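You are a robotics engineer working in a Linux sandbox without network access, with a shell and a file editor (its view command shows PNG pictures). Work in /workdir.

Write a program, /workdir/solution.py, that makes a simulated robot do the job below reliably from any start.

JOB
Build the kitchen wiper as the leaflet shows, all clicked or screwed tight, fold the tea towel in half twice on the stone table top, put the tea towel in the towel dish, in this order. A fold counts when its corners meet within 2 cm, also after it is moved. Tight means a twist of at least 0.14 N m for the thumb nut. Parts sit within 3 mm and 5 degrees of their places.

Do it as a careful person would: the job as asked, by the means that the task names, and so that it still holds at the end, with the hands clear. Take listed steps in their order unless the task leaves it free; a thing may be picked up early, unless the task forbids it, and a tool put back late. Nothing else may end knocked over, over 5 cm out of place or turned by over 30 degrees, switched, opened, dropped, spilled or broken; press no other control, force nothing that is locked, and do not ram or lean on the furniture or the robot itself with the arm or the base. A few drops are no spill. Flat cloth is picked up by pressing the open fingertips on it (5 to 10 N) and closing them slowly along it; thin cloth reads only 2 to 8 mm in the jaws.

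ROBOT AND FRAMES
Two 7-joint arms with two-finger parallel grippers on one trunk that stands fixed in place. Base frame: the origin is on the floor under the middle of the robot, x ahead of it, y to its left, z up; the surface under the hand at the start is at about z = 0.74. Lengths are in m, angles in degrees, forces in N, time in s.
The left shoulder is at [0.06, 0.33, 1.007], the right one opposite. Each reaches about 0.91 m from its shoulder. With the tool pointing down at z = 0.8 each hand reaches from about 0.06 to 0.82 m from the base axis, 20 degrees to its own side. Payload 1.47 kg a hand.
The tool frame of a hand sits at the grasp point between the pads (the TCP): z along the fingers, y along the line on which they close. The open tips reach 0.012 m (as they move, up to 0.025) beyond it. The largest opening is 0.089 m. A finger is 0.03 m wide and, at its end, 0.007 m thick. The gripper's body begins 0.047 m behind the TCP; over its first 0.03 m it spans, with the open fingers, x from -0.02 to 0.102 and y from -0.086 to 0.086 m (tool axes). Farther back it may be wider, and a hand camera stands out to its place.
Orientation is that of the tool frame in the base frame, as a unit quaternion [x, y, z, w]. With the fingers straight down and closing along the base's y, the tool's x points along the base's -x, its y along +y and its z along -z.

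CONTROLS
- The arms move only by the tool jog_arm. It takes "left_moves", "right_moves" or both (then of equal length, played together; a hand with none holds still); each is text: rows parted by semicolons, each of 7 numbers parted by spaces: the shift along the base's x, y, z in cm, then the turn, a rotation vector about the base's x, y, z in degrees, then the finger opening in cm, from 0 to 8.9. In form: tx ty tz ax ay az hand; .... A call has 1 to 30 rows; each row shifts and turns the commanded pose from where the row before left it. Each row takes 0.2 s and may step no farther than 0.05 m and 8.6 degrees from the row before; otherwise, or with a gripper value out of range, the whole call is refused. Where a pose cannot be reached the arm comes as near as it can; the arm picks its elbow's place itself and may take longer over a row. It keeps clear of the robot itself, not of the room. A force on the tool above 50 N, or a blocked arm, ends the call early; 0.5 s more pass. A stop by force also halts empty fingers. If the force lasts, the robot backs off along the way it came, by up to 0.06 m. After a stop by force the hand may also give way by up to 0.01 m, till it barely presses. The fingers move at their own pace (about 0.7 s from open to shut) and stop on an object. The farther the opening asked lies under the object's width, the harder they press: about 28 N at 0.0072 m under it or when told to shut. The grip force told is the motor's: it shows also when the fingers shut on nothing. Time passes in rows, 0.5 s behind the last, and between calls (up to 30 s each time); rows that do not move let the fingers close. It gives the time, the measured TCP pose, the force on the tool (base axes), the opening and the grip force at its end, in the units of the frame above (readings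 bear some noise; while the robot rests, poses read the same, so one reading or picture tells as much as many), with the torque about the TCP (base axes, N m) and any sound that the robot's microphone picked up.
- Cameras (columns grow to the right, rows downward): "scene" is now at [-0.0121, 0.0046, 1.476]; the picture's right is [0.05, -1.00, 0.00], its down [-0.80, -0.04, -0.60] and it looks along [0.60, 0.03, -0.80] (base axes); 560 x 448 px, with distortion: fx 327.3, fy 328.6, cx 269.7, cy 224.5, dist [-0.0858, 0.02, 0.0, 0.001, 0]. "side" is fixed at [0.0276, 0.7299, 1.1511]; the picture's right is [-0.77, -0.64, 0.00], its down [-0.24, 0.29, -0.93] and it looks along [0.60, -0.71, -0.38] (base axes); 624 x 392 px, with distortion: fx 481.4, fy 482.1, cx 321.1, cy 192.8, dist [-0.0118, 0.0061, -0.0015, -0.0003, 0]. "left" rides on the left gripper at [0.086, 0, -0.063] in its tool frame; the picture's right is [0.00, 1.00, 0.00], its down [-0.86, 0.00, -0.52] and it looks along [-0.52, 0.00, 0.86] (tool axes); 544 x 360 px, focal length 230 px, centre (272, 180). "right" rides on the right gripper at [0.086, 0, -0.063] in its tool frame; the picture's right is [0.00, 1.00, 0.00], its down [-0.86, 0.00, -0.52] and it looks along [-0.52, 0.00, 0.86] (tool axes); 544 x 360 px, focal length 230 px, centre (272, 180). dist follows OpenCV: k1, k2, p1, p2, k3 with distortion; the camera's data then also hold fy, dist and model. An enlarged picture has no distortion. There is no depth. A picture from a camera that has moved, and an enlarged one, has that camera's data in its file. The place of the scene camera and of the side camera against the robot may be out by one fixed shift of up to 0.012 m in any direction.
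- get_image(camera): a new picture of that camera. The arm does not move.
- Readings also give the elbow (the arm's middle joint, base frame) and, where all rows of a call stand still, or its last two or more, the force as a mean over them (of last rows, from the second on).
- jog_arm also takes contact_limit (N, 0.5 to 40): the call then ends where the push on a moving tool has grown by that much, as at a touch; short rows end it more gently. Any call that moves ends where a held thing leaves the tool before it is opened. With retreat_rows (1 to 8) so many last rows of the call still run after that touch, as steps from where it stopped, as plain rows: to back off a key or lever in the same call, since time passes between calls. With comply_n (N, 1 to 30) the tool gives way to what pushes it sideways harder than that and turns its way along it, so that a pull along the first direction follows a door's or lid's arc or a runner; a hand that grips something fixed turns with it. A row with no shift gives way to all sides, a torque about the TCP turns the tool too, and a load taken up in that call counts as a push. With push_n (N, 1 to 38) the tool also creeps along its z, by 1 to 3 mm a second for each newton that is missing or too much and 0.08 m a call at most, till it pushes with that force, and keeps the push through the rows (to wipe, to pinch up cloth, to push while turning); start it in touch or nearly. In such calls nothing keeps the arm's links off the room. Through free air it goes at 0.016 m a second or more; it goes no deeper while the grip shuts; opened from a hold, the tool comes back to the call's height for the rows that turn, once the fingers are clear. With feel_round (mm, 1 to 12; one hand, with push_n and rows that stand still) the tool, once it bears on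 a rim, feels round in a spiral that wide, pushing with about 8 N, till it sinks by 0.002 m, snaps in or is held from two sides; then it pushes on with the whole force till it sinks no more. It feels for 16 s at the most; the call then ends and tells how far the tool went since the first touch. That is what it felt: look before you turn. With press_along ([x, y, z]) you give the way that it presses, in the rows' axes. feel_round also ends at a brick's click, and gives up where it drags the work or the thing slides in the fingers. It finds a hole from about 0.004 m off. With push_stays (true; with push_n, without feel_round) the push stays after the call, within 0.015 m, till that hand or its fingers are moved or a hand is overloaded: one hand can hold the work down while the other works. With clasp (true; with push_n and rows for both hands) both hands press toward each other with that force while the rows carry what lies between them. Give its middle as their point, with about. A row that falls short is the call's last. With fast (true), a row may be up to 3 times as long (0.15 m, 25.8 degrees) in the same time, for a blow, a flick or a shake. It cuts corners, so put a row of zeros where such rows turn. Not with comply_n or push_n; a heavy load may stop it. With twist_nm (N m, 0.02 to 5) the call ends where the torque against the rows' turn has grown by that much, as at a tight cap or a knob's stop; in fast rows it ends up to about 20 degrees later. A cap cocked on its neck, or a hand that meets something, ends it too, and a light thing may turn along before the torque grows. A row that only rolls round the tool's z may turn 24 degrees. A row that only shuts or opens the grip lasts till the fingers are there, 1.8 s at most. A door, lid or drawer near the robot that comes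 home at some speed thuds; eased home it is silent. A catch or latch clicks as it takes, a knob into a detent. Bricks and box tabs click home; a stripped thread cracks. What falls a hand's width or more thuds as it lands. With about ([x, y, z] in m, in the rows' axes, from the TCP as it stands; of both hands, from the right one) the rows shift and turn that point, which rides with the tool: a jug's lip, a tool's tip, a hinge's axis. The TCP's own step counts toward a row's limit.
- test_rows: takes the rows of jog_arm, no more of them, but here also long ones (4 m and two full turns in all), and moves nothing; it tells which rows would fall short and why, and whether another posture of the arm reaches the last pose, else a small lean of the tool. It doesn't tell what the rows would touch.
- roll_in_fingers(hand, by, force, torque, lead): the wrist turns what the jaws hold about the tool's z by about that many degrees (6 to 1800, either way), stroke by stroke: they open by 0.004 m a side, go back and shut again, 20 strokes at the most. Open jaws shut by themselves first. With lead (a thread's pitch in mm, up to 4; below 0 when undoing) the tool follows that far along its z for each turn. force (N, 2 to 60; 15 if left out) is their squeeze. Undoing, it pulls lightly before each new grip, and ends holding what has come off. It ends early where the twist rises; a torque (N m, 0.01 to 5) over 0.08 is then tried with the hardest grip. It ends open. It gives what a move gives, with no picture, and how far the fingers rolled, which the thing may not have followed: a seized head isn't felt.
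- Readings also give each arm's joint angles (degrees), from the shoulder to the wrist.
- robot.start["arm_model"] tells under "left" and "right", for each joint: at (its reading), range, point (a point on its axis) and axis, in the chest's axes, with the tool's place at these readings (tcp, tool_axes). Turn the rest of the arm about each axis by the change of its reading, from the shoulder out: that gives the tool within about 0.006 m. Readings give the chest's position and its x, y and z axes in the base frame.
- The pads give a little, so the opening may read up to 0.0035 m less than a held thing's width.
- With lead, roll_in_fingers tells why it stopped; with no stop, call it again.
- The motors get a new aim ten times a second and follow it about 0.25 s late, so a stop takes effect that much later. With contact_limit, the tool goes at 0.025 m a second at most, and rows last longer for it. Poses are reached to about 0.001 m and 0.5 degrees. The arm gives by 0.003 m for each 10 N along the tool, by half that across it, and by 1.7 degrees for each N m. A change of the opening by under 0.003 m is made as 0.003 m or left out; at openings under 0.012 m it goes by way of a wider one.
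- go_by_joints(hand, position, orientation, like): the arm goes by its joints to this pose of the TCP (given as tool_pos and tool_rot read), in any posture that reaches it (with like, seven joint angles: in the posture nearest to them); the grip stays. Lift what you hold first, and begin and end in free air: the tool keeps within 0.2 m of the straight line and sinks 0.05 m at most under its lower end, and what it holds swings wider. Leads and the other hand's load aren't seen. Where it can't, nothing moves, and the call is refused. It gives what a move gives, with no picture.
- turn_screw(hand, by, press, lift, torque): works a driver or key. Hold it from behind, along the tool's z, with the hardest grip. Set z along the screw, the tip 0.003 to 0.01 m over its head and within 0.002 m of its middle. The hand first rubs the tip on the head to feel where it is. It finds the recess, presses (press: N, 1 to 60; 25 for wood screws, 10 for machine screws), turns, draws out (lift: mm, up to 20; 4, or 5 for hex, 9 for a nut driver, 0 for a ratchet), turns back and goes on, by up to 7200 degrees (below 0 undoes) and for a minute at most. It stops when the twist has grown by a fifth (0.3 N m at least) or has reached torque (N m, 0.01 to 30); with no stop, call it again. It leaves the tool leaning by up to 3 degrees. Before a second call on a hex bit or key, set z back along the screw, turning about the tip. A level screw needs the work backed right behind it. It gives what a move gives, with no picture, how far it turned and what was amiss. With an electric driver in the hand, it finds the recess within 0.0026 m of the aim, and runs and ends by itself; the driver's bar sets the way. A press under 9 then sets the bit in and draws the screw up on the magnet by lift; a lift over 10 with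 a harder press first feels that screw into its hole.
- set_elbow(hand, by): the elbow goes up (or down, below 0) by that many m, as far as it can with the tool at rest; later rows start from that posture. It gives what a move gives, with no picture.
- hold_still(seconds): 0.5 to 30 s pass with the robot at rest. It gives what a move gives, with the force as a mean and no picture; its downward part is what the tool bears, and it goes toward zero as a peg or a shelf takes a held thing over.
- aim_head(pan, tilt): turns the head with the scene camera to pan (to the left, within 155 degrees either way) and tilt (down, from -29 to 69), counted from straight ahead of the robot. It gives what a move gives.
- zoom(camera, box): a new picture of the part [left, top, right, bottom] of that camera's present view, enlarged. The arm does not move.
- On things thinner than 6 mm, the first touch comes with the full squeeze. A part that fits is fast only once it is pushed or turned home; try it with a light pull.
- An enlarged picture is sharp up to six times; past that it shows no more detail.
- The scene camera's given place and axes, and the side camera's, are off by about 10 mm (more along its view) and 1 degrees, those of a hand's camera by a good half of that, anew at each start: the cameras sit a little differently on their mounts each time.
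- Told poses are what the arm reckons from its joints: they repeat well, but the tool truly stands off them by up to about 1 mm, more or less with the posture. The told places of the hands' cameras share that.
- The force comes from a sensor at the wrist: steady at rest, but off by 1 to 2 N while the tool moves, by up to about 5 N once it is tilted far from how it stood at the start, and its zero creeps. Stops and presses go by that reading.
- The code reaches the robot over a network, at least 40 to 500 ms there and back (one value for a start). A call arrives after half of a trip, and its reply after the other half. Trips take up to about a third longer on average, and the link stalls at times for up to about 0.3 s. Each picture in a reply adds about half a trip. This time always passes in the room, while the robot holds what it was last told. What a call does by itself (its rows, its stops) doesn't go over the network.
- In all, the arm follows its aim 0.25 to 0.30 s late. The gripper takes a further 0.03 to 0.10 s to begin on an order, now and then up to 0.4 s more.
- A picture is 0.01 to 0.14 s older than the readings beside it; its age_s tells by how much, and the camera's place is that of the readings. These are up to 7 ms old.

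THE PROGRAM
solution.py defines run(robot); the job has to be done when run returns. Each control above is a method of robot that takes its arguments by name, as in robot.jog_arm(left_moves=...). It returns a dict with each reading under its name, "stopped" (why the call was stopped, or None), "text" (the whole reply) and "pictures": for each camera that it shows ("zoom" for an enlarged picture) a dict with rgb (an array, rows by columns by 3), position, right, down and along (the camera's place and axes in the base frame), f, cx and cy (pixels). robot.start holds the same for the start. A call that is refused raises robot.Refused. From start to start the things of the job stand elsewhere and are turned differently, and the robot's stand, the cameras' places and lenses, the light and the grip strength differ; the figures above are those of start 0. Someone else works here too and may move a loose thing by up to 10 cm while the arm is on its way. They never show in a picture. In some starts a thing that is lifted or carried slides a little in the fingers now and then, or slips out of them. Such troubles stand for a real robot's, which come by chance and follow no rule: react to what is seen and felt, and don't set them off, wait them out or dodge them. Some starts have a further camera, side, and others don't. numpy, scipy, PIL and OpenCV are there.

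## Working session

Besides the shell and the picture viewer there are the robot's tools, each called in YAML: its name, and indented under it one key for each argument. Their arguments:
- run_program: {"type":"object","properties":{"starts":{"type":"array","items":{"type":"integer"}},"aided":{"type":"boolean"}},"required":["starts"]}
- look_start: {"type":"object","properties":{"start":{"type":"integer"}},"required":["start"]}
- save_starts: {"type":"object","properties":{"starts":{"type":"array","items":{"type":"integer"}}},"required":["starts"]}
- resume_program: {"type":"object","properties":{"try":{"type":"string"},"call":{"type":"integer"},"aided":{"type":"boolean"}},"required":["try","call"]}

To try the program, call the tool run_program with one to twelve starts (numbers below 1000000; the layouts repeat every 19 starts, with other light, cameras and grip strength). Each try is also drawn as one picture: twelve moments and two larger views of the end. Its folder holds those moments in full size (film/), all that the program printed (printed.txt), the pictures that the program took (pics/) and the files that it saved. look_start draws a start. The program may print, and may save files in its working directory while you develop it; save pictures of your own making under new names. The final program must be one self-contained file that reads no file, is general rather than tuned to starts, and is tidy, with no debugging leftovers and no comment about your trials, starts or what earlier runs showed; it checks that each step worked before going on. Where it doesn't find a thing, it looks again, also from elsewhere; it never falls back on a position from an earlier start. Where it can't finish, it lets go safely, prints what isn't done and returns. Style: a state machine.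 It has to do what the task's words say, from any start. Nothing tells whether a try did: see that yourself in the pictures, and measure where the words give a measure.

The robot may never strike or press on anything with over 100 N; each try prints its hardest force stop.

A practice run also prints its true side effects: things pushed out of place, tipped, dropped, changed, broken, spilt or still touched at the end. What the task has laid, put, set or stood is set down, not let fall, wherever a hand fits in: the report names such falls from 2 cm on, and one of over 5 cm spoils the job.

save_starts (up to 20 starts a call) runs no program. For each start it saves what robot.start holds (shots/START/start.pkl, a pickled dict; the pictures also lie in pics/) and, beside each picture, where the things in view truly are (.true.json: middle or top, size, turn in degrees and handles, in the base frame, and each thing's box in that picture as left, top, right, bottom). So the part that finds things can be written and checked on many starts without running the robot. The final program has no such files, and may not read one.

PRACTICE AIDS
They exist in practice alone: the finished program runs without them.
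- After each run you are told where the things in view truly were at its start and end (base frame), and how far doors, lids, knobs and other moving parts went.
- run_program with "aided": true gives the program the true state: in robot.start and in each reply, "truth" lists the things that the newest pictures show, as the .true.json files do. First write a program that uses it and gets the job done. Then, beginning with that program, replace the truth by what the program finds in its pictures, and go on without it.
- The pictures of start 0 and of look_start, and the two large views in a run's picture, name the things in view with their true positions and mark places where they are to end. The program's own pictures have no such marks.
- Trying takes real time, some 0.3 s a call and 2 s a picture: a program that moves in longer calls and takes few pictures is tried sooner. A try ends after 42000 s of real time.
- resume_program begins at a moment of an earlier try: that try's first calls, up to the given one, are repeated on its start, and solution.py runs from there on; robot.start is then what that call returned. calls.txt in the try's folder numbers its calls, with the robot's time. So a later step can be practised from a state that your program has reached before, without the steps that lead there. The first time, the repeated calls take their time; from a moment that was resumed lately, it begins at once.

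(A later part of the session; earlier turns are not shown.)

```bash
cd /workdir/dev; cat p72_fold.py
```

```text
# ---------------------------------------------------------------- folding the tea towel

CORNER_INSET = 0.02
RIDGE_OPENING, RIDGE_PITCH, RIDGE_HEIGHT = 0.05, 12, 0.007
SCOOP_OPENING, SCOOP_BITE, TAIL = 0.04, 0.028, 0.157
DISH_FLOOR, OVERHANG = 0.004, 0.085
MAX_TOWS, MAX_STROKES = 4, 12
TRIED = np.array([0, 1, 3, 6, 10, 16, 25, 40, 60, 90])


def lays_from(holds, sides=(-90,), **style):
    """Lays in all directions; `sides` are their courses, counted from the line between the hands."""
    return [Lay(hold, np.zeros(3), hold.line + turn + side, hold.line + turn, **style)
            for hold in holds for turn in np.arange(-180, 180, 15) - wrap(hold.line, 15) for side in sides]


class Folder:
    """Knows how the towel is spread, folded and put away."""

    def __init__(self, hands):
        self.hands, self.bench, self.body = hands, hands.bench, hands.body
        self.fingers = ClothHands(hands)
        self.arm = hands.body.right
        self.place = None
        self.folds, self.crease = 0, None
        self.tugs = self.tows = self.hauls = self.spreadings = 0
        self.strokes, self.is_tucked = [], False
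        self.chance = np.random.default_rng(0)

    @property
    def cloth(self):
        return self.fingers.cloth

    def views_of(self, place):
        """Pictures of a place from two sides, each taken from as near as the right hand gets."""
        lookouts = []
        for offset in (-0.12, 0.06):
            over = at_height(place, 1.06) + offset * heading(90)
            beyond = max(0.0, distance(over, self.arm.shoulder) - 0.6)
            azimuth = self.arm.azimuth(over)
            lean = lean_towards(azimuth, min(30.0, beyond / 0.006))
            lookouts.append(tool_frame(over - beyond * heading(azimuth), max(90.0, azimuth + 50), lean))
        return self.hands.tour(self.arm, lookouts)

    def cloth_in(self, views, place):
        """The towel as the views show it round a place, or None."""
        bench = self.bench
        low, high = np.maximum(place[:2] - 0.4, (bench.front - 0.1, -1)), place[:2] + 0.4
        plan = functools.reduce(Plan.take_in, [Plan(view, low, high, CLOTH_Z + 2 * MM * self.folds, MM, bench.blinds) for view in views])
        dark = plan.under(bench.dish.frame.world(1.3 * DISH_SOLID))
        dark[:max(0, round((bench.front - low[0]) / MM))] = True
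        patches = blobs(towel_mask(plan, dark) & plan.seen, 0.005 / MM ** 2)
        return Cloth(plan, max(patches, key=np.sum)) if patches else None

    def look(self):
        """Find the towel where it was left, or else anywhere on the table."""
        bench = self.bench
        middle = bench.front + 0.2
        places = [bench.towel.mean(axis=0) if self.place is None else self.place,
                  *(np.array([middle, y, TABLE_Z]) for y in (0.0, -0.35, 0.2))]
        for place in places:
            for _ in range(2):
                cloth = self.cloth_in(self.views_of(place), place)
                if cloth and distance(cloth.middle, place) < 0.12:
                    self.fingers.false_alarm &= distance(cloth.middle, place) < 0.004
                    self.fingers.cloth, self.place = cloth, cloth.middle
                    self.fingers.obstacles = bench.obstacles(towel=False)
                    seen(self.body, cloth)
                    return
                if cloth is None:
                    break
                place = cloth.middle
        raise Lost("the tea towel was not found")

    def find_dish(self):
        self.bench.dish = find_dish(self.views_of(self.bench.dish.middle), self.bench)

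    def has_room(self, points, overhang=0.0):
        """For each row of points, whether cloth can lie on all of them."""
        bench, step = self.bench, 0.005
        free = np.ones((260, 400), bool)
        cell = lambda points: tuple(np.moveaxis(np.clip((points[..., :2] + (0, 1)) / step, 0, (259, 399)).astype(int), -1, 0))
        sheet = bench.leaflet.sheet(60, 45)
        free[cell(np.vstack([bench.obstacles(towel=False), sheet + 0.05 * bench.leaflet.foot.axes[:, 0]]))] = False
        free = ndimage.distance_transform_edt(free) > 0.03 / step
        return (free[cell(points)] & (points[..., 0] > bench.front - overhang) & (points[..., 1] < bench.left_end)).all(axis=-1)

    def best_lay(self, kinds, width, best_course=None):
        """The cheapest way to lay the towel on a free place; `kinds` are the lays to choose from, wherever they end."""
        ends = np.stack(np.meshgrid(self.bench.front + np.arange(0.03, 0.5, 0.015), np.arange(-0.3, 0.3, 0.03),
                                    TABLE_Z + LANDING), axis=-1).reshape(-1, 3)
        lays = []
        for kind in kinds:
            prints = kind.footprint(width) - kind.end + ends[:, None]
            costs = (self.middle_cost(prints) + abs(kind.line - kind.hold.line) / 180 + sum(pinch.cost for pinch in kind.hold.pinches) / 3
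                     + (0 if best_course is None else abs(wrap(kind.course - best_course)) / 30))
            usable = np.flatnonzero(self.has_room(prints, OVERHANG * kind.unrolls) & replace(kind, end=ends).may_reach())
            lays += [(costs[index], replace(kind, end=ends[index])) for index in usable[np.argsort(costs[usable])][TRIED[TRIED < len(usable)]]]
        for count, (_, lay) in enumerate(sorted(lays, key=lambda option: option[0])):
            stages = lay.stages(lay.hold.span)
            if (all(self.fingers.is_passable(lay.hold.way(*part)) for part in (stages[-1:], stages[:1], stages, lay.lift))
                    and (not lay.unrolls or lay.lands_upright())):
                log("  lay", lay.end, round(lay.course), round(lay.line - lay.hold.line), "tried", count)
                self.place = lay.footprint(width).mean(axis=0)
                self.tugs = self.tows = 0
                self.strokes, self.is_tucked = [], False
                return lay
        return None

    def middle_cost(self, prints):
        """How far each footprint is from where both hands reach it well."""
        middles = prints.mean(axis=1)
        farthest = np.maximum(prints[..., 0].max(axis=1) - 0.68, 0)
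        nearest = np.maximum(max(0.33, self.bench.front + 0.03) - prints[..., 0].min(axis=1), 0)
        return np.hypot(middles[:, 0] - 0.52, middles[:, 1]) / 0.15 + farthest / 0.06 + nearest / 0.04

    def pinch_places(self, edge):
        """For both ends of an edge: the nearest place on the outline with room to pinch, the pinch's tip and its ridge."""
        cloth, places = self.cloth, []
        for corner, way in zip(edge.ends, (1, -1)):
            for inset in range(round(CORNER_INSET / MM) - 2, 65, 5):
                index = (corner.index + way * inset) % len(cloth.outline)
                along = fitted_line(cloth.along(index, -12 * way, 25 * way))[1] * way
                frame = Frame.level(cloth.outline[index], bearing(along))
                if cloth.plan.sample(cloth.mask, frame.world(block((-11, 0, 11), (6, 30, edge.flap / MM + 24), (0,)))).all():
                    break
            places.append((index, frame.world([0, edge.flap, 0]), frame.yaw))
        return list(zip(*places))

    def spread(self, edge):
        """Hang the towel from the ends of an edge and draw it flat onto the table; returns whether the hands can."""
        places, tips, ridges = self.pinch_places(edge)
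        slack = np.clip(edge.length - edge.seen_length, 0.0, 0.025)
        holds = [Hold(list(pair), bearing(tips[1] - tips[0]), self.cloth.length_between(*places), edge.depth - edge.flap - PINCH_OPENING / 2, slack)
                 for pair in self.fingers.pairs(tips, ridges)]
        kinds = lays_from(holds, outside=max(self.bench.front - 0.06, 0.195), flap=edge.flap)
        lay = self.best_lay([kind for kind in kinds if abs(wrap(kind.course)) < 35], edge.seen_length, 0)
        if lay:
            self.spreadings += 1
            self.fingers.take(lay.hold)
            self.fingers.hang_and_lay(lay)
            self.fingers.unroll(lay)
        return bool(lay)

    def tug(self, edge):
        """Pull at one end of an edge that falls short, and at the other one the next time; returns whether it did."""
        if edge.length - edge.seen_length < 0.012 or self.tugs >= 2 or self.cloth.lies_open > 0.8:
            return False
        self.tugs += 1
        corner = edge.ends[self.tugs % 2]
        start = corner.inside(0.022)
        end = start - 0.08 * (corner.backward if self.tugs % 2 else corner.onward)
        log("  tug", start, end)
        return self.has_room(self.cloth.outline + end - start, np.inf) and self.fingers.slide((start, end), thickness=0.03)

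    @property
    def overhangs(self):
        return self.cloth.outline[:, 0].min() < self.bench.front + 0.003

    def tow_strokes(self):
        """Ways to draw the towel by a point near its border: start, end, and the turn by which it swings in behind."""
        cloth, strokes = self.cloth, []
        points = [*cloth.outline[::60], *(bend.pos for bend in cloth.bends)]
        for point, angle, length in itertools.product(points, range(-90, 91, 15), np.arange(0.03, 0.3, 0.03)):
            start = point + 0.035 * unit(cloth.middle - point)
            lever = distance(start, cloth.middle)
            fading = math.exp(-length * lever / (lever ** 2 + 0.15 * cloth.area))
            turn = angle - 2 * math.degrees(math.atan(fading * math.tan(math.radians(angle / 2))))
            strokes.append((start, start + length * heading(bearing(start - cloth.middle) + angle), turn))
        return strokes

    def tow(self, places, to_spread=False):
        """Draw the towel to where the hands, side by side, can pinch two places on it; returns whether it did.

        To be spread it needs the first place on the right, and it may hang a little over the table's edge.
        """
        if self.tows >= MAX_TOWS:
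            return False
        cloth, front = self.cloth, self.bench.front
        strokes, outline = self.tow_strokes(), cloth.outline[::15].copy()
        hanging = outline[:, 0] < front + 0.003
        outline[hanging, 0] -= min(OVERHANG, (TOWEL_WIDTH * TOWEL_LENGTH - cloth.area) / (0.015 * hanging.sum() + 0.03))
        moved = np.array([Frame.level(end, turn).world(np.vstack([places, outline]) - start) for start, end, turn in strokes])
        pairs, outlines = moved[:, :2], moved[:, 2:]
        left, right = (np.maximum(abs(np.hypot(*(pairs - arm.shoulder).T[:2]) - 0.5) - 0.17, 0) for arm in self.body.arms)
        strains = right[0] + left[1] if to_spread else np.minimum(right[0] + left[1], left[0] + right[1])
        skews = np.array([abs(wrap(bearing(second - first) - 90, 360 if to_spread else 180)) for first, second in pairs])
        nearest = np.minimum(outlines[..., 0].min(axis=1) + OVERHANG * (to_spread and cloth.lies_open > 0.75), pairs[..., 0].min(axis=1))
        costs = (2 * strains + 0.3 * abs(pairs[..., 1].mean(axis=1)) + np.maximum(skews - 30, 0) / 400
                 + [0.15 * distance(start, end) + abs(turn) / 2000 for start, end, turn in strokes]
                 + 3 * np.maximum(front + 0.025 - nearest, 0) + ~self.has_room(outlines, np.inf))
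        for index in np.argsort(costs)[:400]:
            if self.fingers.slide(strokes[index], thickness=0.012 if cloth.lies_open > 0.8 else 0.04):
                log("  tow", *strokes[index], round(costs[index], 3))
                self.tows, self.place = self.tows + 1, outlines[index].mean(axis=0)
                return True
        return False

    def shake_out(self):
        """Lift the towel by one corner, or by a point that sticks out, and lay it down anew."""
        cloth = self.cloth
        bends = sorted(cloth.bends, key=lambda bend: -(bend.merit + distance(bend.pos, cloth.middle) / 0.2 + self.chance.random()))
        for point in [bend.pos + 0.034 * unit(cloth.middle - bend.pos) for bend in bends] + [cloth.middle]:
            ridge = bearing(point - cloth.middle)
            holds = [Hold([pinch], ridge + 90, 0.0, 0.4, crosswise=True)
                     for arm in self.body.arms for pinch in self.fingers.pinches(arm, point, ridge)]
            lay = self.best_lay(lays_from(holds), 0.18)
            if lay:
                self.fingers.take(lay.hold)
                self.fingers.hang_and_lay(lay)
                return self.fingers.release()
        raise Setback("no hand can get at the tea towel")

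    def open_up(self):
        """Do the most promising thing to get the crumpled towel open; the longer it takes, the more is left to chance."""
        merits = {edge: edge.merit * (1 + self.chance.random() * max(0, self.spreadings - 2) / 8) for edge in self.cloth.edges}
        edges = sorted(merits, key=merits.get, reverse=True)
        log("  edges", [(round(float(edge.merit), 2), edge.is_short, round(float(edge.seen_length), 3)) for edge in edges])
        good = [edge for edge in edges if merits[edge] > 0.9 * merits[edges[0]]]
        if not (edges and (self.tug(edges[0]) or any(map(self.spread, good)) or self.tow(self.pinch_places(edges[0])[1], True)
                           or any(map(self.spread, edges[len(good):])))):
            self.shake_out()

    def slack_lines(self, corners):
        """The edges and diagonals of the spread towel that fall short, worst first, and by how much."""
        lines = [(index, (index + 1) % 4, *((TOWEL_WIDTH, 0.003) if corner.way == 1 else (TOWEL_LENGTH, 0.005)))
                 for index, corner in enumerate(corners)]
        lines += [(index, index + 2, math.hypot(TOWEL_WIDTH, TOWEL_LENGTH), 0.009) for index in (0, 1)]
        slacks = [((first, second), length - distance(corners[first].pos, corners[second].pos), allowed)
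                  for first, second, length, allowed in lines]
        log("  slack", [round(1000 * slack, 1) for _, slack, _ in slacks], [round(float(corner.merit), 2) for corner in corners])
        lenience = 1 + min(len(self.strokes), 4) / 3
        return {ends: slack for ends, slack, allowed in sorted(slacks, key=lambda line: line[2] - line[1]) if slack > lenience * allowed}

    def tauten(self, corners, line, slacks):
        """Slide two corners apart until the cloth between them is taut; the one that lies farther in goes farther."""
        blames = np.array([0.004 + sum(slack for other, slack in slacks.items() if end in other and other != line) for end in line])
        strokes = []
        for (corner, other), share in zip(itertools.permutations([corners[end] for end in line]), blames / blames.sum()):
            start = corner.inside(CORNER_INSET)
            strokes.append((start, start + (share * slacks[line] + 0.003) * unit(corner.pos - other.pos)))
        return self.fingers.slide(*strokes)

    def smooth(self):
        """Tauten the slackest line of the spread towel; returns whether it has one that the hands get at."""
        corners = self.cloth.rectangle()
        slacks = self.slack_lines(corners)
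        for line, slack in slacks.items():
            if self.tauten(corners, line, slacks):
                log("  tautened", line)
                self.strokes.append((line, slack))
                return True
        return False

    def can_be_smoothed(self):
        """Whether strokes may get the towel flat. A line that stays short when it is pulled has a corner turned in."""
        if self.cloth.lies_open < (0.65 if self.strokes or self.overhangs else 0.8) or len(self.strokes) >= MAX_STROKES:
            return False
        corners = self.cloth.rectangle()
        slacks = self.slack_lines(corners)
        self.is_tucked |= any(slacks.get(line, 0.0) > max(before - 0.005, 0.012) for line, before in self.strokes[-1:])
        return not self.is_tucked and (self.overhangs or all(corner.merit for corner in corners))

    def lies_flat(self):
        corners = self.cloth.rectangle()
        return all(corner.merit for corner in corners) and max(self.slack_lines(corners).values(), default=0.0) < 0.01

    def crease_places(self, inset):
        """The places on the spread towel's long middle line at this distance from its short edges, and the line's bearings."""
        corners = self.cloth.rectangle()
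        chords = [(first.pos, second.pos) for first, second in zip(corners, corners[1:] + corners[:1]) if first.way == 1]
        return ([(first + second) / 2 + inset * left_of(unit(second - first)) for first, second in chords],
                [bearing(second - first) + 90 for first, second in chords])

    def fold_lengthwise(self):
        """Lift the towel by its long middle line and lay it down doubled; returns whether the hands can."""
        for inset in (0.024, 0.045):
            tips, ridges = self.crease_places(inset)
            holds = [Hold(list(pair), bearing(tips[1] - tips[0]), TOWEL_LENGTH - 2 * inset, (TOWEL_WIDTH - PINCH_OPENING) / 2)
                     for pair in self.fingers.pairs(tips, ridges)]
            lay = self.best_lay(lays_from(holds, (-90, 90), tilt=45), TOWEL_LENGTH, 180)
            if lay:
                self.fingers.take(lay.hold)
                self.fingers.hang_and_lay(lay)
                self.fingers.release()
                self.folds, self.crease = 1, lay.course
                return True
        return False

    def excess(self):
        """How much wider than a neatly folded towel the outline is; infinite if it has another shape."""
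        box = self.cloth.box(self.crease)
        sides = np.linalg.norm(np.roll(box, -1, axis=0) - box, axis=1)
        log("  size", sides * 1000)
        widths, lengths = (sides[1::2], sides[::2]) if self.folds == 1 else (sides[::2], sides[1::2])
        if np.all(abs(lengths - TOWEL_LENGTH / self.folds + 0.006) < 0.018 * self.folds) and widths.min() > 0.11:
            return widths.max() - TOWEL_WIDTH / 2
        return np.inf

    def lies_in_dish(self):
        places = self.bench.dish.frame.local(self.cloth.outline)[:, :2]
        return inside_convex(DISH_SOLID[hull_order(DISH_SOLID[:, :2]), :2], places, 0.0).all()

    def best_haul(self, grips, goals, height):
        """The best way to haul the towel to the first goal that allows it; a goal is an end and a course."""
        for end, course in goals:
            hauls = [Haul(Hold([pinch], pinch.yaw, 0.0, TAIL), self.bench.front - 0.04, end, course, line, height)
                     for pinch in grips for line in course + np.arange(-450, 631, 180) if abs(line - pinch.yaw) < 200]
            hauls = [haul for haul in hauls if self.fingers.is_passable(haul.way)]
            if hauls:
                haul = min(hauls, key=lambda haul: haul.cost)
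                log("  haul", end, round(course), round(haul.hold.line), round(haul.line), round(haul.cost))
                return haul
        raise Setback("the hand cannot draw the towel over the table's edge")

    def haul_onto_table(self, grips):
        obstacles = self.bench.obstacles(sheet=False, towel=False)
        ends = np.array([(self.bench.front + 0.21, y, TABLE_Z + TUFT_HEIGHT) for y in (-0.1, -0.05, -0.15, 0, -0.2, 0.05, 0.1)])
        taken = intrudes(obstacles, ends, 0, [block((-220, 40), (-95, 95), (0,))])
        return self.best_haul(grips, [(end, 0.0) for end in ends[~taken]], 0.035)

    def haul(self, haul):
        self.place = haul.end - 0.07 * heading(haul.course)
        self.fingers.hang_and_haul(haul)
        self.fingers.release()
        self.folds, self.crease = 2, haul.course

    def fold_crosswise(self):
        """Gather a ridge across the doubled towel, lift the towel by it and haul it onto the table."""
        fingers = self.fingers
        _, _, first, second = self.cloth.box(self.crease)
        middle, inwards = (first + second) / 2, left_of(unit(first - second))
        crease = self.cloth.border(middle - 0.06 * inwards, -inwards)
        pinches = {pinch.yaw: pinch for pinch in
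                   fingers.pinches(self.arm, crease + 0.014 * inwards, bearing(inwards), (RIDGE_PITCH,), RIDGE_OPENING)}
        tip = at_height((crease + middle) / 2, TABLE_Z + RIDGE_HEIGHT)
        haul = self.haul_onto_table([replace(pinch, tip=tip, pitch=0.0) for pinch in pinches.values()])
        pinch, (grip,) = pinches[haul.hold.line], haul.hold.pinches
        fingers.hover(self.arm, pinch.pose, pinch.opening, alone=True)
        fingers.gather(pinch, 10)
        if self.arm.width < 0.003:
            fingers.check_grip([self.arm], "did not pinch up the towel")
            self.folds = 0
            raise Lost("the fingers gathered only the upper layer of the towel")
        self.arm.stay(opening=RIDGE_OPENING)
        self.arm.move(self.arm.aim.raised(0.03))
        fingers.grip_ridge(grip)
        shot(self.body, "gripped")
        self.hauls = 0
        self.haul(haul)

    def scoop_and_haul(self, choose):
        """Scoop the twice folded towel up by its last crease; `choose` gives the haul for the possible grips."""
        box = self.cloth.box(self.crease + 180)
        first, second = (box[end] + (TOWEL_LENGTH / 2 - SCOOP_BITE) * unit(box[3 - end] - box[end]) for end in (0, 1))
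        tip, ridge = (first + second) / 2, bearing(second - first)
        self.fingers.obstacles = self.bench.obstacles(self.bench.dish, towel=False)
        haul = choose(self.fingers.pinches(self.arm, tip, ridge, opening=SCOOP_OPENING, z=TABLE_Z + 0.006))
        self.fingers.scoop(haul.hold.pinches[0], ridge + 90)
        self.haul(haul)

    def even_out(self):
        """Haul the twice folded towel onto the table once more, which lines its layers up."""
        self.hauls += 1
        self.scoop_and_haul(self.haul_onto_table)

    def stow(self):
        """Haul the twice folded towel from the table's edge over the rim into the dish."""
        dish = self.bench.dish.frame
        courses = np.clip(wrap(dish.yaw, 180) / 2, -15, 15) + np.array([0, 6, -6, 12, -12])
        goals = [(dish.pos + 0.07 * heading(course) + (TUFT_HEIGHT + DISH_FLOOR) * UP, course) for course in courses]
        self.scoop_and_haul(lambda grips: self.best_haul(grips, goals, 0.07))
```

```bash
cd /workdir/dev; cat p9_job.py; cat xo.py; cat mk.sh
```

```text
# ---------------------------------------------------------------- the state machine

State = enum.Enum("State", "SURVEY PLAN SHIFT_PART LAY_PART_DOWN MOVE_WORK TAKE_PART FIT_PART PRESS_PART SCREW_PART CHECK_PART "
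                           "RECOVER FIND_ON_WORK SET_WIPER_ASIDE FIND_DISH LOOK_AT_TOWEL SPREAD_TOWEL SMOOTH_TOWEL TOW_TOWEL "
                           "FOLD_LENGTHWISE FOLD_CROSSWISE EVEN_OUT_TOWEL STOW_TOWEL DONE GIVE_UP")
MAX_SETBACKS, MAX_TOWEL_LOOKS = 6, 70


class Job:
    """Each state is the method of its name; it returns the next state or raises a Setback."""

    def __init__(self, robot):
        self.body, self.bench = Body(robot), Bench()
        self.hands = Hands(self.body, self.bench)
        self.surveyor, self.builder = Surveyor(self.hands), Builder(self.hands)
        self.folder = Folder(self.hands)
        self.state = State.SURVEY
        self.surveyed = self.wiper_is_aside = False
        self.part = None
        self.setbacks = self.towel_looks = 0

    def run(self):
        while self.state not in (State.DONE, State.GIVE_UP):
            try:
                self.state = getattr(self, self.state.name.lower())()
            except Setback as setback:
                print(f"Setback in {self.state.name}: {setback}.")
                self.setbacks += 1
                self.state = State.RECOVER if self.setbacks <= MAX_SETBACKS else State.GIVE_UP
        if self.state is State.GIVE_UP:
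            self.give_up()
        else:
            print("The wiper is built, and the folded tea towel lies in its dish.")

    def survey(self):
        self.surveyor.first_look()
        self.surveyed = True
        return State.PLAN

    def plan(self):
        """Choose what to do next for the current step of the leaflet."""
        builder, bench = self.builder, self.bench
        if builder.step == len(SEATS):
            return State.SET_WIPER_ASIDE
        if builder.site is None:
            builder.choose_site()
        on_site = builder.work_is_on_site()
        wanted = builder.next_part()
        blocking = [part for part in builder.in_the_way(builder.site)
                    if not (part is wanted and (on_site or part.kind is HANDLE))]
        if blocking:
            self.part = blocking[0]
            return State.SHIFT_PART
        if not on_site:
            return State.MOVE_WORK
        self.part = wanted
        return State.TAKE_PART

    def shift_part(self):
        self.hands.pick(self.part, self.builder.fetching_grasp)
        return State.LAY_PART_DOWN

    def lay_part_down(self):
        self.hands.put_down(self.builder.free_spot(self.hands.load))
        return State.PLAN

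    def move_work(self):
        self.builder.move_work()
        return State.PLAN

    def take_part(self):
        self.hands.pick(self.part, self.builder.best_grasp)
        return State.FIT_PART if self.hands.load.fits else State.LAY_PART_DOWN

    def fit_part(self):
        builder, arm = self.builder, self.builder.arm
        for _ in range(3):
            if builder.insert(builder.bring()):
                break
            arm.back_off(0.02)
        else:
            raise Setback(f"the {self.part.kind.name} does not go on")
        self.bench.parts.remove(self.part)
        if self.part.kind is NUT:
            return State.SCREW_PART
        self.hands.let_go()
        arm.back_off(0.03)
        return State.PRESS_PART if self.part.kind in SNAP_KINDS and not builder.snapped else State.CHECK_PART

    def press_part(self):
        if not self.builder.press_home():
            raise Setback(f"the {self.builder.seat.kind.name} did not snap in")
        return State.CHECK_PART

    def screw_part(self):
        builder = self.builder
        builder.screw_down()
        builder.arm.back_off(0.025)
        excess = builder.feel_top()
        builder.arm.back_off(0.03)
        if abs(excess) > 2 * MM:
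            raise Setback("the thumb nut is stuck above its place")
        return State.CHECK_PART

    def check_part(self):
        builder, bench = self.builder, self.bench
        height = builder.height_on_seat()
        if height is None or abs(height) > 3 * MM:
            raise Lost(f"the {builder.seat.kind.name} is not in its place")
        builder.step += 1
        bench.work.kind = WORK_KINDS[builder.step]
        moved = builder.site is None or distance(bench.work.frame.pos, builder.site.pos) > 0.02
        builder.site = None if moved or builder.step == HANDLE_STEP else bench.work.frame
        self.setbacks = 0
        return State.PLAN

    def set_wiper_aside(self):
        self.builder.set_aside()
        self.wiper_is_aside = True
        return State.FIND_DISH

    def find_dish(self):
        self.folder.find_dish()
        return State.LOOK_AT_TOWEL

    def look_at_towel(self):
        """Choose what to do next from how the towel lies."""
        folder = self.folder
        folder.look()
        self.towel_looks += 1
        self.setbacks = 0
        excess = folder.excess() if folder.folds else np.inf
        if folder.folds == 2 and folder.lies_in_dish():
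            folder.folds = 2 if excess < 0.02 else 1
            return State.DONE if folder.folds == 2 else State.GIVE_UP
        if self.towel_looks > MAX_TOWEL_LOOKS:
            return State.GIVE_UP
        if folder.folds == 2 and excess < 0.04:
            return State.EVEN_OUT_TOWEL if excess > 0.008 and folder.hauls < 2 else State.STOW_TOWEL
        if folder.folds == 1 and excess < 0.005:
            return State.FOLD_CROSSWISE
        folder.folds = 0
        return State.SMOOTH_TOWEL if folder.can_be_smoothed() else State.SPREAD_TOWEL

    def spread_towel(self):
        self.folder.open_up()
        return State.LOOK_AT_TOWEL

    def smooth_towel(self):
        folder = self.folder
        if (folder.overhangs and folder.tow(folder.crease_places(0.024)[0])) or folder.smooth():
            return State.LOOK_AT_TOWEL
        return State.FOLD_LENGTHWISE if folder.lies_flat() else State.TOW_TOWEL

    def fold_lengthwise(self):
        return State.LOOK_AT_TOWEL if self.folder.fold_lengthwise() else State.TOW_TOWEL

    def tow_towel(self):
        folder = self.folder
        return State.LOOK_AT_TOWEL if folder.tow(folder.crease_places(0.024)[0]) else State.SPREAD_TOWEL

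    def fold_crosswise(self):
        self.folder.fold_crosswise()
        return State.FIND_DISH

    def even_out_towel(self):
        self.folder.even_out()
        return State.FIND_DISH

    def stow_towel(self):
        self.folder.stow()
        return State.FIND_DISH

    def recover(self):
        """Empty the hands safely and look at everything again."""
        self.empty_hands()
        if not self.surveyed:
            return State.SURVEY
        if self.wiper_is_aside:
            return State.FIND_DISH
        self.surveyor.look_again(self.builder.step)
        self.builder.site = None
        return State.FIND_ON_WORK if self.builder.part_is_unaccounted_for() else State.PLAN

    def empty_hands(self):
        hands = self.hands
        try:
            if self.wiper_is_aside:
                self.folder.fingers.put_down()
            elif hands.load and grips(hands.load.arm, hands.load.part.kind):
                hands.put_down(hands.load.part.frame)
        finally:
            hands.load = None
            for arm in self.body.arms:
                hands.get_clear(arm)

    def give_up(self):
        """Let go safely, and tell what is not done."""
        try:
            self.empty_hands()
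        except Setback as setback:
            print(f"Setback while letting go: {setback}.")
        undone = [f"fitting the {seat.kind.name}" for seat in SEATS[self.builder.step:]]
        undone += ["the first fold", "the second fold"][self.folder.folds:]
        print("Not done:", ", ".join([*undone, "putting the tea towel in its dish."]))

    def find_on_work(self):
        """A part that is no longer on the table may already sit on the work."""
        builder, kind = self.builder, self.builder.seat.kind
        builder.go_to_seat()
        if builder.height_on_seat() is None:
            raise Lost(f"a {kind.name} is missing")
        self.body.sounds.clear()
        return State.SCREW_PART if kind is NUT else State.PRESS_PART if kind in SNAP_KINDS else State.CHECK_PART


def run(robot):
    Job(robot).run()
SHOTS=False; DRAW=False; STOP=[None,0,False]; FIRST=None; TMAX=600
#!/bin/bash
# mk.sh files... ; CK=path embeds a checkpoint
cd /workdir/dev; cat p[0-9]*.py "$@" > ../solution.py
if [ $# -gt 0 ]; then if [ -n "$CK" ]; then echo "CK='$(base64 -w0 /workdir/runs/$CK)'" >> ../solution.py; else echo "CK=None" >> ../solution.py; fi; fi
python3 -m py_compile ../solution.py
```

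```bash
cd /workdir/dev; cat p5_hands.py; cat t_fake.py; cat t_tow.py; cat lib.py
```

```text
# ---------------------------------------------------------------- picking up and putting down

TRAVEL_Z = 0.83
HOVER = 0.045
SQUEEZE, JAW_PLAY = 0.008, 0.013
PARKING = {"left": tool_frame([0.36, 0.42, 1.05], 100), "right": tool_frame([0.36, -0.45, 1.05], 100)}
NEAREST, SPARE_REACH = 0.21, 0.008


def hand_blocks(opening):
    """Boxes that hold the whole hand with its camera, in the tool frame."""
    half, tip = opening / 2 / MM, tip_length(opening) / MM
    blocks = [block((-20, 102), (-45, 45), (-77, -47)), block((-42, 110), (-55, 55), (-250, -77))]
    for side, (thickness, top, bottom) in itertools.product(
            (-1, 1), ((7.5, tip - 22, tip), (15, tip - 45, tip - 22), (32, -77, tip - 45))):
        blocks.append(block((-15, 15), (side * half, side * (half + thickness)), (top, bottom)))
    return blocks


def hand_gaps(tool, opening, points):
    """How far the points that are near the hand lie from it."""
    near = points[np.hypot(*(points - tool.pos)[:, :2].T) < 0.25]
    return np.append(gaps_to_boxes(tool.local(near), hand_blocks(opening)), 0.1)


def can_take(arm, tool, spare=SPARE_REACH):
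    return (arm.spare_reach(tool) > spare and distance(tool.world([0, 0, -HAND]), arm.shoulder) > NEAREST
            and distance(tool.pos, arm.shoulder) > 0.75 * NEAREST)


def grips(arm, kind):
    return -min(4, kind.grip_width / 2) < arm.width / MM - kind.grip_width < 2


@dataclass
class Grasp:
    """A way to grip a part: the hand, its pose, and the part's frame as seen from the tool."""

    part: Part
    arm: Arm
    tool: Frame
    held: Frame
    opening: float
    cost: float
    fits: bool = False

    def tool_for(self, frame):
        return frame @ self.held.inverse()

    @property
    def frame(self):
        """Where the held part is now."""
        return self.arm.pose @ self.held


def grasp_pose(part, yaw, lean, along):
    """The tool's pose with its lowest edge just over the table and the part between the pads."""
    kind = part.kind
    point = part.middle + along * MM * heading(yaw)
    tool = tool_frame(np.zeros(3), yaw, lean_towards(yaw + 180, lean))
    corner = tool.world([-0.015, 0, tip_length(kind.grip_width * MM)])
    place = at_height(point, part.frame.pos[2] + kind.grip_floor * MM) + 0.015 * (1 - lean / 45) * heading(yaw)
    return tool.shifted(place - corner)


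class Hands:
    """Moves the hands over the table, and parts with them."""

    def __init__(self, body, bench):
        self.body, self.bench = body, bench
        self.eyes = {arm: Eye(arm) for arm in body.arms}
        self.load = None

    def waypoints(self, arm, goal, height):
        start, end = (arm.within_reach(pose.raised(max(0.0, height - pose.pos[2]))) for pose in (arm.aim, goal))
        leaflet = self.bench.leaflet
        poses = [arm.aim, start, *(map(leaflet.kept_away, (start, end)) if leaflet else ()), end, goal]
        return [pose for before, pose in zip(poses, poses[1:-1])
                if np.linalg.norm(pose.pos - before.pos) > 2 * MM] + [goal]

    def park(self, arm):
        parking, was_contorted = PARKING[arm.side], arm.is_contorted
        if np.linalg.norm(arm.aim.pos - parking.pos) > 0.02:
            arm.move(*self.waypoints(arm, parking, 0.9))
        arrived = arm.has_arrived(parking, 0.02)
        if arm.pose.pos[2] < TRAVEL_Z + 0.005:
            raise Setback(f"the {arm.side} hand did not get away from the table")
        if was_contorted or arm.is_contorted or not arrived:
            arm.take_posture(parking)

    def tour(self, arm, lookouts):
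        """Pictures of the table from each of these poses."""
        if arm.is_contorted:
            self.park(self.body.other(arm))
            self.park(arm)
        views = []
        for lookout in lookouts:
            self.go(arm, lookout, WIDE_OPEN)
            views += self.eyes[arm].look_round()
        return views

    def go(self, arm, goal, opening=None, alone=True):
        """Travel with an empty hand, above everything on the table."""
        if alone:
            self.park(self.body.other(arm))
        first, *others = self.waypoints(arm, goal, TRAVEL_Z)
        if others and arm.aim.pos[2] < TRAVEL_Z - 0.025:
            arm.reach(first)
            arm.reach(*others, opening=opening)
        else:
            arm.reach(first, *others, opening=opening)

    def grasps(self, part, arm, awkward=False):
        """The grasps that the arm can reach without touching anything else, best first.

        An awkward grasp may lean, take the part off its middle or brush the towel.
        """
        kind, obstacles, found = part.kind, self.bench.obstacles(part, towel=not awkward), []
        obstacles = obstacles[np.hypot(*(obstacles - part.middle)[:, :2].T) < (0.25 if awkward else 0.15)]
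        yaws = range(0, 360, 10) if kind.is_round else [part.frame.yaw + kind.grip_yaw + turn for turn in (0, 180)]
        ways = [(lean, along) for lean in range(0, 61, 5) for along in kind.grip_offsets
                if lean == 0 or along == 0 or kind.grip_offsets is ALONG_BAR] if awkward else [(0, 0)]
        for yaw, (lean, along) in itertools.product(yaws, ways):
            tool = grasp_pose(part, yaw, lean, along)
            if not (can_take(arm, tool) and can_take(arm, tool.raised(HOVER), 0.0)):
                continue
            for play in (JAW_PLAY, JAW_PLAY / 2):
                opening = kind.grip_width * MM + play
                gap = hand_gaps(tool, opening, obstacles).min()
                if gap > 2 * MM:
                    frame = Frame.level(part.frame.pos, yaw) if kind.is_round else part.frame
                    brushed = np.sum(hand_gaps(tool, opening, self.bench.towel) < 2 * MM)
                    cost = (max(0, 8 - gap / MM) + (JAW_PLAY - play) / MM + lean / 3 + abs(along) / 10
                            + brushed / 3 + abs(arm.roll(tool) - 180) / 90)
                    found.append(Grasp(part, arm, tool, tool.inverse() @ frame, opening, cost))
        return sorted(found, key=lambda grasp: grasp.cost)

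    def look_at(self, arm, part, shape, blinds=()):
        """Measure a part anew from where the hand is, searching round it if it has been moved."""
        blinds = [*blinds, *self.bench.blinds]
        for _ in range(2):
            view = self.eyes[arm].look(part.frame.world(shape.points), 0.012)
            frame = follow_shape(shape, part.frame, view, ON_TABLE, blinds)
            part.frame = frame or self.search(arm, part, blinds)
            if frame:
                break

    def search(self, arm, part, blinds):
        """The frame of the part of that kind nearest to where it was, other than those known elsewhere."""
        span = 0.14 if part.kind.is_round else 0.3
        found = [new for view in self.eyes[arm].look_round()
                 for new in find_parts(view, [part.kind], part.middle - span, part.middle + span, blinds)
                 if new.merit > (0.6 if part is self.bench.work else 0.8)
                 and not any(other.covers(new.middle) for other in self.bench.things if other is not part)]
        if not found:
            raise Lost(f"the {part.kind.name} is no longer where it was")
        new = min(found, key=lambda new: distance(new.middle, part.middle))
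        if part.kind.reversible and abs(wrap(new.frame.yaw - part.frame.yaw)) > 90:
            return new.frame @ Frame.level([0, 0, 0], 180)
        return new.frame

    def pick(self, part, choose):
        """Look at the part from just above, grip it and check the grip; `choose` gives the grasp."""
        grasp = choose(part)
        for _ in range(4):
            self.go(grasp.arm, grasp.tool.raised(HOVER), grasp.opening)
            self.look_at(grasp.arm, part, part.kind.shape)
            before, grasp = grasp, choose(part)
            if grasp.arm is before.arm and np.linalg.norm(grasp.tool.pos - before.tool.pos) < 0.008 \
                    and np.linalg.norm(rotation_vector(grasp.tool.axes @ before.tool.axes.T)) < 25:
                break
        else:
            raise Lost(f"the {part.kind.name} does not stay where it is")
        arm = grasp.arm
        arm.reach(grasp.tool.raised(HOVER - 0.008), opening=grasp.opening)
        if arm.lower(grasp.tool, 5) > 2 * MM:
            raise Lost(f"the fingers met something on their way to the {part.kind.name}")
        arm.stay(opening=max(0.0, part.kind.grip_width * MM - SQUEEZE))
        if not grips(arm, part.kind):
            raise Lost(f"the fingers missed the {part.kind.name}")
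        part.frame = grasp.tool @ grasp.held
        x, _, z = arm.pose.local(part.frame.pos)
        grasp.held = Frame(np.array([x, grasp.held.pos[1], z]), grasp.held.axes)
        self.load = grasp
        self.move_load(arm.poses_between(arm.aim, arm.aim.raised(0.008), 0.005))
        if not part.kind.is_round:
            self.measure_hold()

    def move_load(self, poses):
        grasp = self.load
        stopped = self.body.play({grasp.arm: poses})["stopped"]
        if not grips(grasp.arm, grasp.part.kind):
            grasp.part.frame = Frame.level(at_height(grasp.frame.pos, TABLE_Z), grasp.frame.yaw)
            raise Lost(f"the {grasp.part.kind.name} slipped out of the fingers")
        if stopped or not grasp.arm.has_arrived(poses[-1]):
            raise Setback(f"the {grasp.part.kind.name} did not get where it was carried")

    def measure_hold(self):
        """Measure how the held part sits between the fingers; it may have slid.

        A round part looks the same whether it has slid down or sideways, so it is gripped anew then.
        """
        grasp = self.load
        kind = grasp.part.kind
        view = self.eyes[grasp.arm].look(grasp.frame.world(kind.close_shape.points), 0.008)
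        freedom = (2, 2, 0, 0, 0, 0) if kind.is_round else (2, 2, 0.7, 1, 1, 1)
        frame = follow_shape(kind.close_shape, grasp.frame, view, freedom, least_merit=0.45)
        if frame is None or (kind.is_round and distance(frame.pos, grasp.frame.pos) > 2 * MM):
            raise Setback(f"the {kind.name} does not sit well in the fingers")
        grasp.held = grasp.arm.pose.inverse() @ frame

    def carry(self, frame):
        """Carry the held part to this frame, only just above whatever lies under its way."""
        grasp = self.load
        arm, kind, goal = grasp.arm, grasp.part.kind, grasp.tool_for(frame)
        obstacles = self.bench.obstacles(grasp.part, sheet=False)
        tree = spatial.cKDTree(obstacles[:, :2])
        fingertips = block((-15, 15), (-kind.grip_width / 2 - 8, kind.grip_width / 2 + 8), (24,))
        load = np.vstack([grasp.held.world(kind.tops[::7]), fingertips])
        floor = arm.aim.pos[2] - ((arm.aim @ grasp.held).pos[2] - TABLE_Z)
        poses = [arm.aim] + arm.path(self.waypoints(arm, goal, 0.0), 0.02)
        tops = [obstacles[list(set().union(*tree.query_ball_point(pose.world(load)[:, :2], 0.014))), 2]
                .max(initial=TABLE_Z) for pose in poses]
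        heights = np.array(tops) + floor - TABLE_Z + 0.008
        heights[0] = max(heights[0], arm.aim.pos[2])
        heights = ndimage.maximum_filter1d(heights, 3)
        poses = [Frame(at_height(pose.pos, z), pose.axes) for pose, z in zip(poses, heights)]
        poses = [arm.aim, poses[0], *poses, poses[-1], goal]
        self.move_load([row for a, b in zip(poses, poses[1:]) for row in arm.poses_between(a, b, 0.03)])

    def let_go(self):
        grasp, self.load = self.load, None
        grasp.arm.stay(opening=max(grasp.part.kind.grip_width * MM + JAW_PLAY / 2, 0.013))

    def put_down(self, frame):
        """Set the held part down on the table."""
        grasp = self.load
        self.carry(frame.raised(0.01))
        grasp.arm.lower(grasp.tool_for(frame).raised(-0.5 * MM), 4)
        grasp.part.frame = frame
        self.let_go()
        grasp.arm.reach(grasp.arm.aim.raised(HOVER))

    def get_clear(self, arm):
        """Set down whatever is caught in the fingers, and rise from the table."""
        if arm.holds_something:
            arm.lower(Frame(at_height(arm.aim.pos, TABLE_Z + tip_length(arm.width)), arm.aim.axes), 4)
            arm.stay(opening=max(arm.width + JAW_PLAY / 2, 0.013))
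        if arm.pose.pos[2] < TRAVEL_Z:
            arm.back_off(TRAVEL_Z - arm.pose.pos[2])
# offline: a fake robot that only integrates rows, to catch python errors
exec(open('/workdir/dev/t_tow.py').read().split("if __name__=='__main__':\n    log")[0])
class Fake:
    Refused=KeyError
    def __init__(s,b): s.b=b; s.n=0; s.fail=0
    def go_by_joints(s,hand,position,orientation,like): return {hand+'_tool_pos':position,hand+'_tool_rot':orientation,'text':'','stopped':None}
    def jog_arm(s,**k):
        r={'text':'','stopped':None}; s.n+=1
        for a in s.b.arms:
            if a.side+'_moves' not in k: continue
            p=a.pose; rows=np.array([[float(v) for v in x.split()] for x in k[a.side+'_moves'].split(';')]); assert len(rows)<=30
            for w in rows:
                assert np.linalg.norm(w[:3])<=5 and np.linalg.norm(w[3:6])<=8.6 and 0<=w[6]<=8.9,w
                p=Frame(p.pos+w[:3]/100,turn_by(w[3:6])@p.axes)
            z=tip_of(p,w[6]/100)[2]
            if z<0.7415: p=p.raised(0.7415-z); r['stopped']='touch' if 'contact_limit' in k else None
            width=max(w[6]/100,0.004) if w[6]>0 or a.width>0 else 0
            if w[6]==0 and a.width>0.01 and s.fail: s.fail-=1; width=0
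            r.update({a.side+'_tool_pos':p.pos,a.side+'_tool_rot':Rotation.from_matrix(p.axes).as_quat(),a.side+'_grip_width':width,a.side+'_finger_force':25*(w[6]==0)})
        return r
ClothHands.hover=lambda self,arm,pose,opening,alone:self.hands.go(arm,pose.raised(CLOTH_HOVER),opening,alone)
job=bench_job(0); R=job.body.robot=Fake(job.body); F=job.folder=Folder(job.hands); G=F.fingers; G.obstacles=job.bench.obstacles(towel=False)
fr=Frame.level([0.52,0,CLOTH_Z],80); G.cloth=flat(fr,0.34,(1,1))
R.fail=1; print(F.can_be_smoothed()); job.smooth_towel(); print(F.can_be_smoothed()); R.fail=1; job.spread_towel(); F.shake_out(); G.cloth=flat(fr,0.34); job.tow_towel(); job.fold_lengthwise()
R.fail=2
try: job.fold_lengthwise()
except Setback as e: print(e); job.empty_hands()
job.fold_crosswise(); job.stow_towel(); print(R.n)
# offline: rigid flat towel, follow the tows/lays as planned
exec(open('/workdir/dev/t_sp.py').read().split("if __name__")[0])
def flat(frame,front,cut=None):
    pl=Plan.__new__(Plan); pl.step=MM; pl.z=CLOTH_Z; pl.low=frame.pos[:2]-0.3
    pl.seen=np.ones((600,600),bool); P=pl.points(pl.seen); L=frame.local(P).reshape(600,600,3)
    m=(abs(L[...,0])<0.178)&(abs(L[...,1])<0.1265)&(P[:,0].reshape(600,600)>front-0.004)
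    if cut: m&=(cut[0]*L[...,0]+cut[1]*L[...,1]<0.178+0.1265-0.06)
    im=np.ones((600,600,3),np.float32); im[m]=(0.33,0.43,0.28); im[m&(abs((L[...,0]+0.024)%0.048-0.024)<0.005)&(abs(L[...,0])<0.16)]=0.9
    pl.raw=pl.colour=im; return Cloth(pl,m)
def play(job,frame,cut=None,quiet=True):
    F=dry(job); G=F.fingers; out=[]; last={}
    sl=ClothHands.slide
    def slide(*s,**k):
        try: return sl(G,*s,**k)
        except Done: last['s']=s; return True
    def take(h): raise Done
    G.slide,G.take=slide,take
    bl=F.best_lay
    def best_lay(*a): last['l']=bl(*a); return last['l']
    F.best_lay=best_lay
    for i in range(10):
        G.cloth=flat(frame,job.bench.front,cut); last.clear(); st=State.SPREAD_TOWEL if cut else State.SMOOTH_TOWEL
        try:
            while st is not State.LOOK_AT_TOWEL: st=getattr(job,st.name.lower())()
        except Done: pass
        if 's' in last:
            s=last['s']
            if len(s[0])<3: out.append('stroke'); break
            a,b,t=s[0]; frame=Frame.level(Frame.level(b,t).world(frame.pos-a),frame.yaw+t); out.append('tow%.0f/%.0f'%(100*distance(a,b),t))
        else:
            l=last['l']
            if st is State.FOLD_LENGTHWISE: out.append('FOLD%.0f@%.2f,%.2f'%(wrap(l.course),*l.end[:2])); break
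            if not l.unrolls: out.append('shake'); break
            short=l.hold.drop>0.26; D=0.356 if short else 0.253
            bad=frame.world([cut[0]*0.178,cut[1]*0.1265,0]); ok=min(distance(p.tip,bad) for p in l.hold.pinches)>0.15
            frame=Frame.level(l.end+(D/2-l.hold.drop+0.02)*heading(l.course),l.course+90*(not short)); cut=None
            out.append('%s%s%.0f(%.0f)@%.2f,%.2f'%('' if ok else 'BAD','S' if short else 'L',wrap(l.course),l.line-l.hold.line,*l.end[:2]))
    return ' '.join(out)
def bench_job(s):
    if s==6:
        job=bench_job(3); b=job.bench; d=np.array([-0.05,0,0]); b.front-=0.05
        for p in [b.dish,*b.things]: p.frame=p.frame.shifted(d) if not hasattr(p,'_m') else p.frame; p._m=1
        b.leaflet.foot=b.leaflet.foot.shifted(d); return job
    return load_ck(f'063_start{s}/ck{CK[s]:04d}.pkl')
def one(a):
    s,yaw,cut=a; job=bench_job(s); t=time.time(); f=job.bench.front
    r=play(job,Frame.level([f+(0.15 if yaw==90 else 0.2),-0.03,CLOTH_Z],yaw),cut)
    return '%2d f%.2f yaw%3d %s: %s  %.0fs'%(s,f,yaw,cut,r,time.time()-t)
if __name__=='__main__':
    log=lambda *a:None
    import multiprocessing as mp
    with mp.Pool(os.cpu_count()) as p:
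        for r in p.imap(one,[(int(s),yaw,cut) for s in sys.argv[1:] for yaw,cut in ((0,(1,-1)),(0,(-1,1)),(90,(1,-1)),(90,(1,1)),(90,(-1,1)))]): print(r,flush=True)
import glob,os,pickle,json,sys
_d=os.path.dirname(os.path.abspath(__file__))
for _f in sorted(glob.glob(_d+'/p[0-9]*.py')):
    exec(compile(open(_f).read(),_f,'exec'))
np.set_printoptions(precision=4,suppress=True,linewidth=170)
from PIL import Image
def overlay(view,items,scale=2):
    im=cv2.resize(np.clip(view.colour*140,0,255).astype(np.uint8),None,fx=scale,fy=scale,interpolation=cv2.INTER_CUBIC)
    for shape,frame,*bl in items:
        for p in view.outline(shape,frame,*bl)[3]:
            cv2.circle(im,tuple(np.round(((p+0.5)*scale-0.5)*8).astype(int).tolist()),6,(0,255,0),-1,cv2.LINE_AA,3)
    return im
def sheet(ims,cols=3,out='/workdir/pics/m.png',scale=1):
    if scale!=1: ims=[cv2.resize(i,None,fx=scale,fy=scale,interpolation=cv2.INTER_AREA) for i in ims]
    h=max(i.shape[0] for i in ims); w=max(i.shape[1] for i in ims)
    W=np.zeros((h*((len(ims)+cols-1)//cols),w*min(cols,len(ims)),3),np.uint8)
    for j,i in enumerate(ims): W[h*(j//cols):h*(j//cols)+i.shape[0],w*(j%cols):w*(j%cols)+i.shape[1]]=i
    Image.fromarray(W).save(out)
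def load_pic(path):
    p=json.load(open(path[:-4]+'.json')); p['rgb']=np.array(Image.open(path).convert('RGB')); return p
def true_things(s):
    th={}
    for f in sorted(glob.glob(f'/workdir/shots/{s%19}/pics/*.true.json')):
        for t in json.load(open(f))['things']: th[(t['name'],tuple(t.get('centre',t.get('top'))))]=t
    return list(th.values())
def true_frame(t):
    f=Frame.level(at_height(t['centre'],0.74),t['yaw'])
    o={'rubber strip':4,'wiper handle':-93.75}.get(t['name'],0)
    return Frame(f.world([0,o*MM,0]),f.axes)
log=print
def load_ck(path):
    table={'dish':DISH,**{'k%d'%i:k for i,k in enumerate(KINDS)},**{'w%d'%i:k for i,k in enumerate(WORK_KINDS) if i},**{'s%d'%i:k for i,k in enumerate(SEATS)},'robot':None}
    class U(pickle.Unpickler):
        def persistent_load(s,k): return table[k]
        def find_class(s,m,n): return globals()[n] if n in globals() and not m.startswith(('numpy','scipy','builtins','copyreg')) else super().find_class(m,n)
    return U(open('/workdir/runs/'+path,'rb')).load()
def draw(*a): pass
COUNT=[0]
def shot(*a): pass
def seen(*a): pass
def gaps(*a): pass
def load_cloth(path,remask=False):
    z=np.load(path); pl=Plan.__new__(Plan); pl.step=MM; pl.z=float(z['z']); pl.low=z['low']; pl.raw=z['raw'].astype(np.float32)/160; pl.colour=z['colour'].astype(np.float32)/160; pl.seen=z['seen']
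    c=Cloth(pl,z['mask']); c.true=z['true']; return c
```

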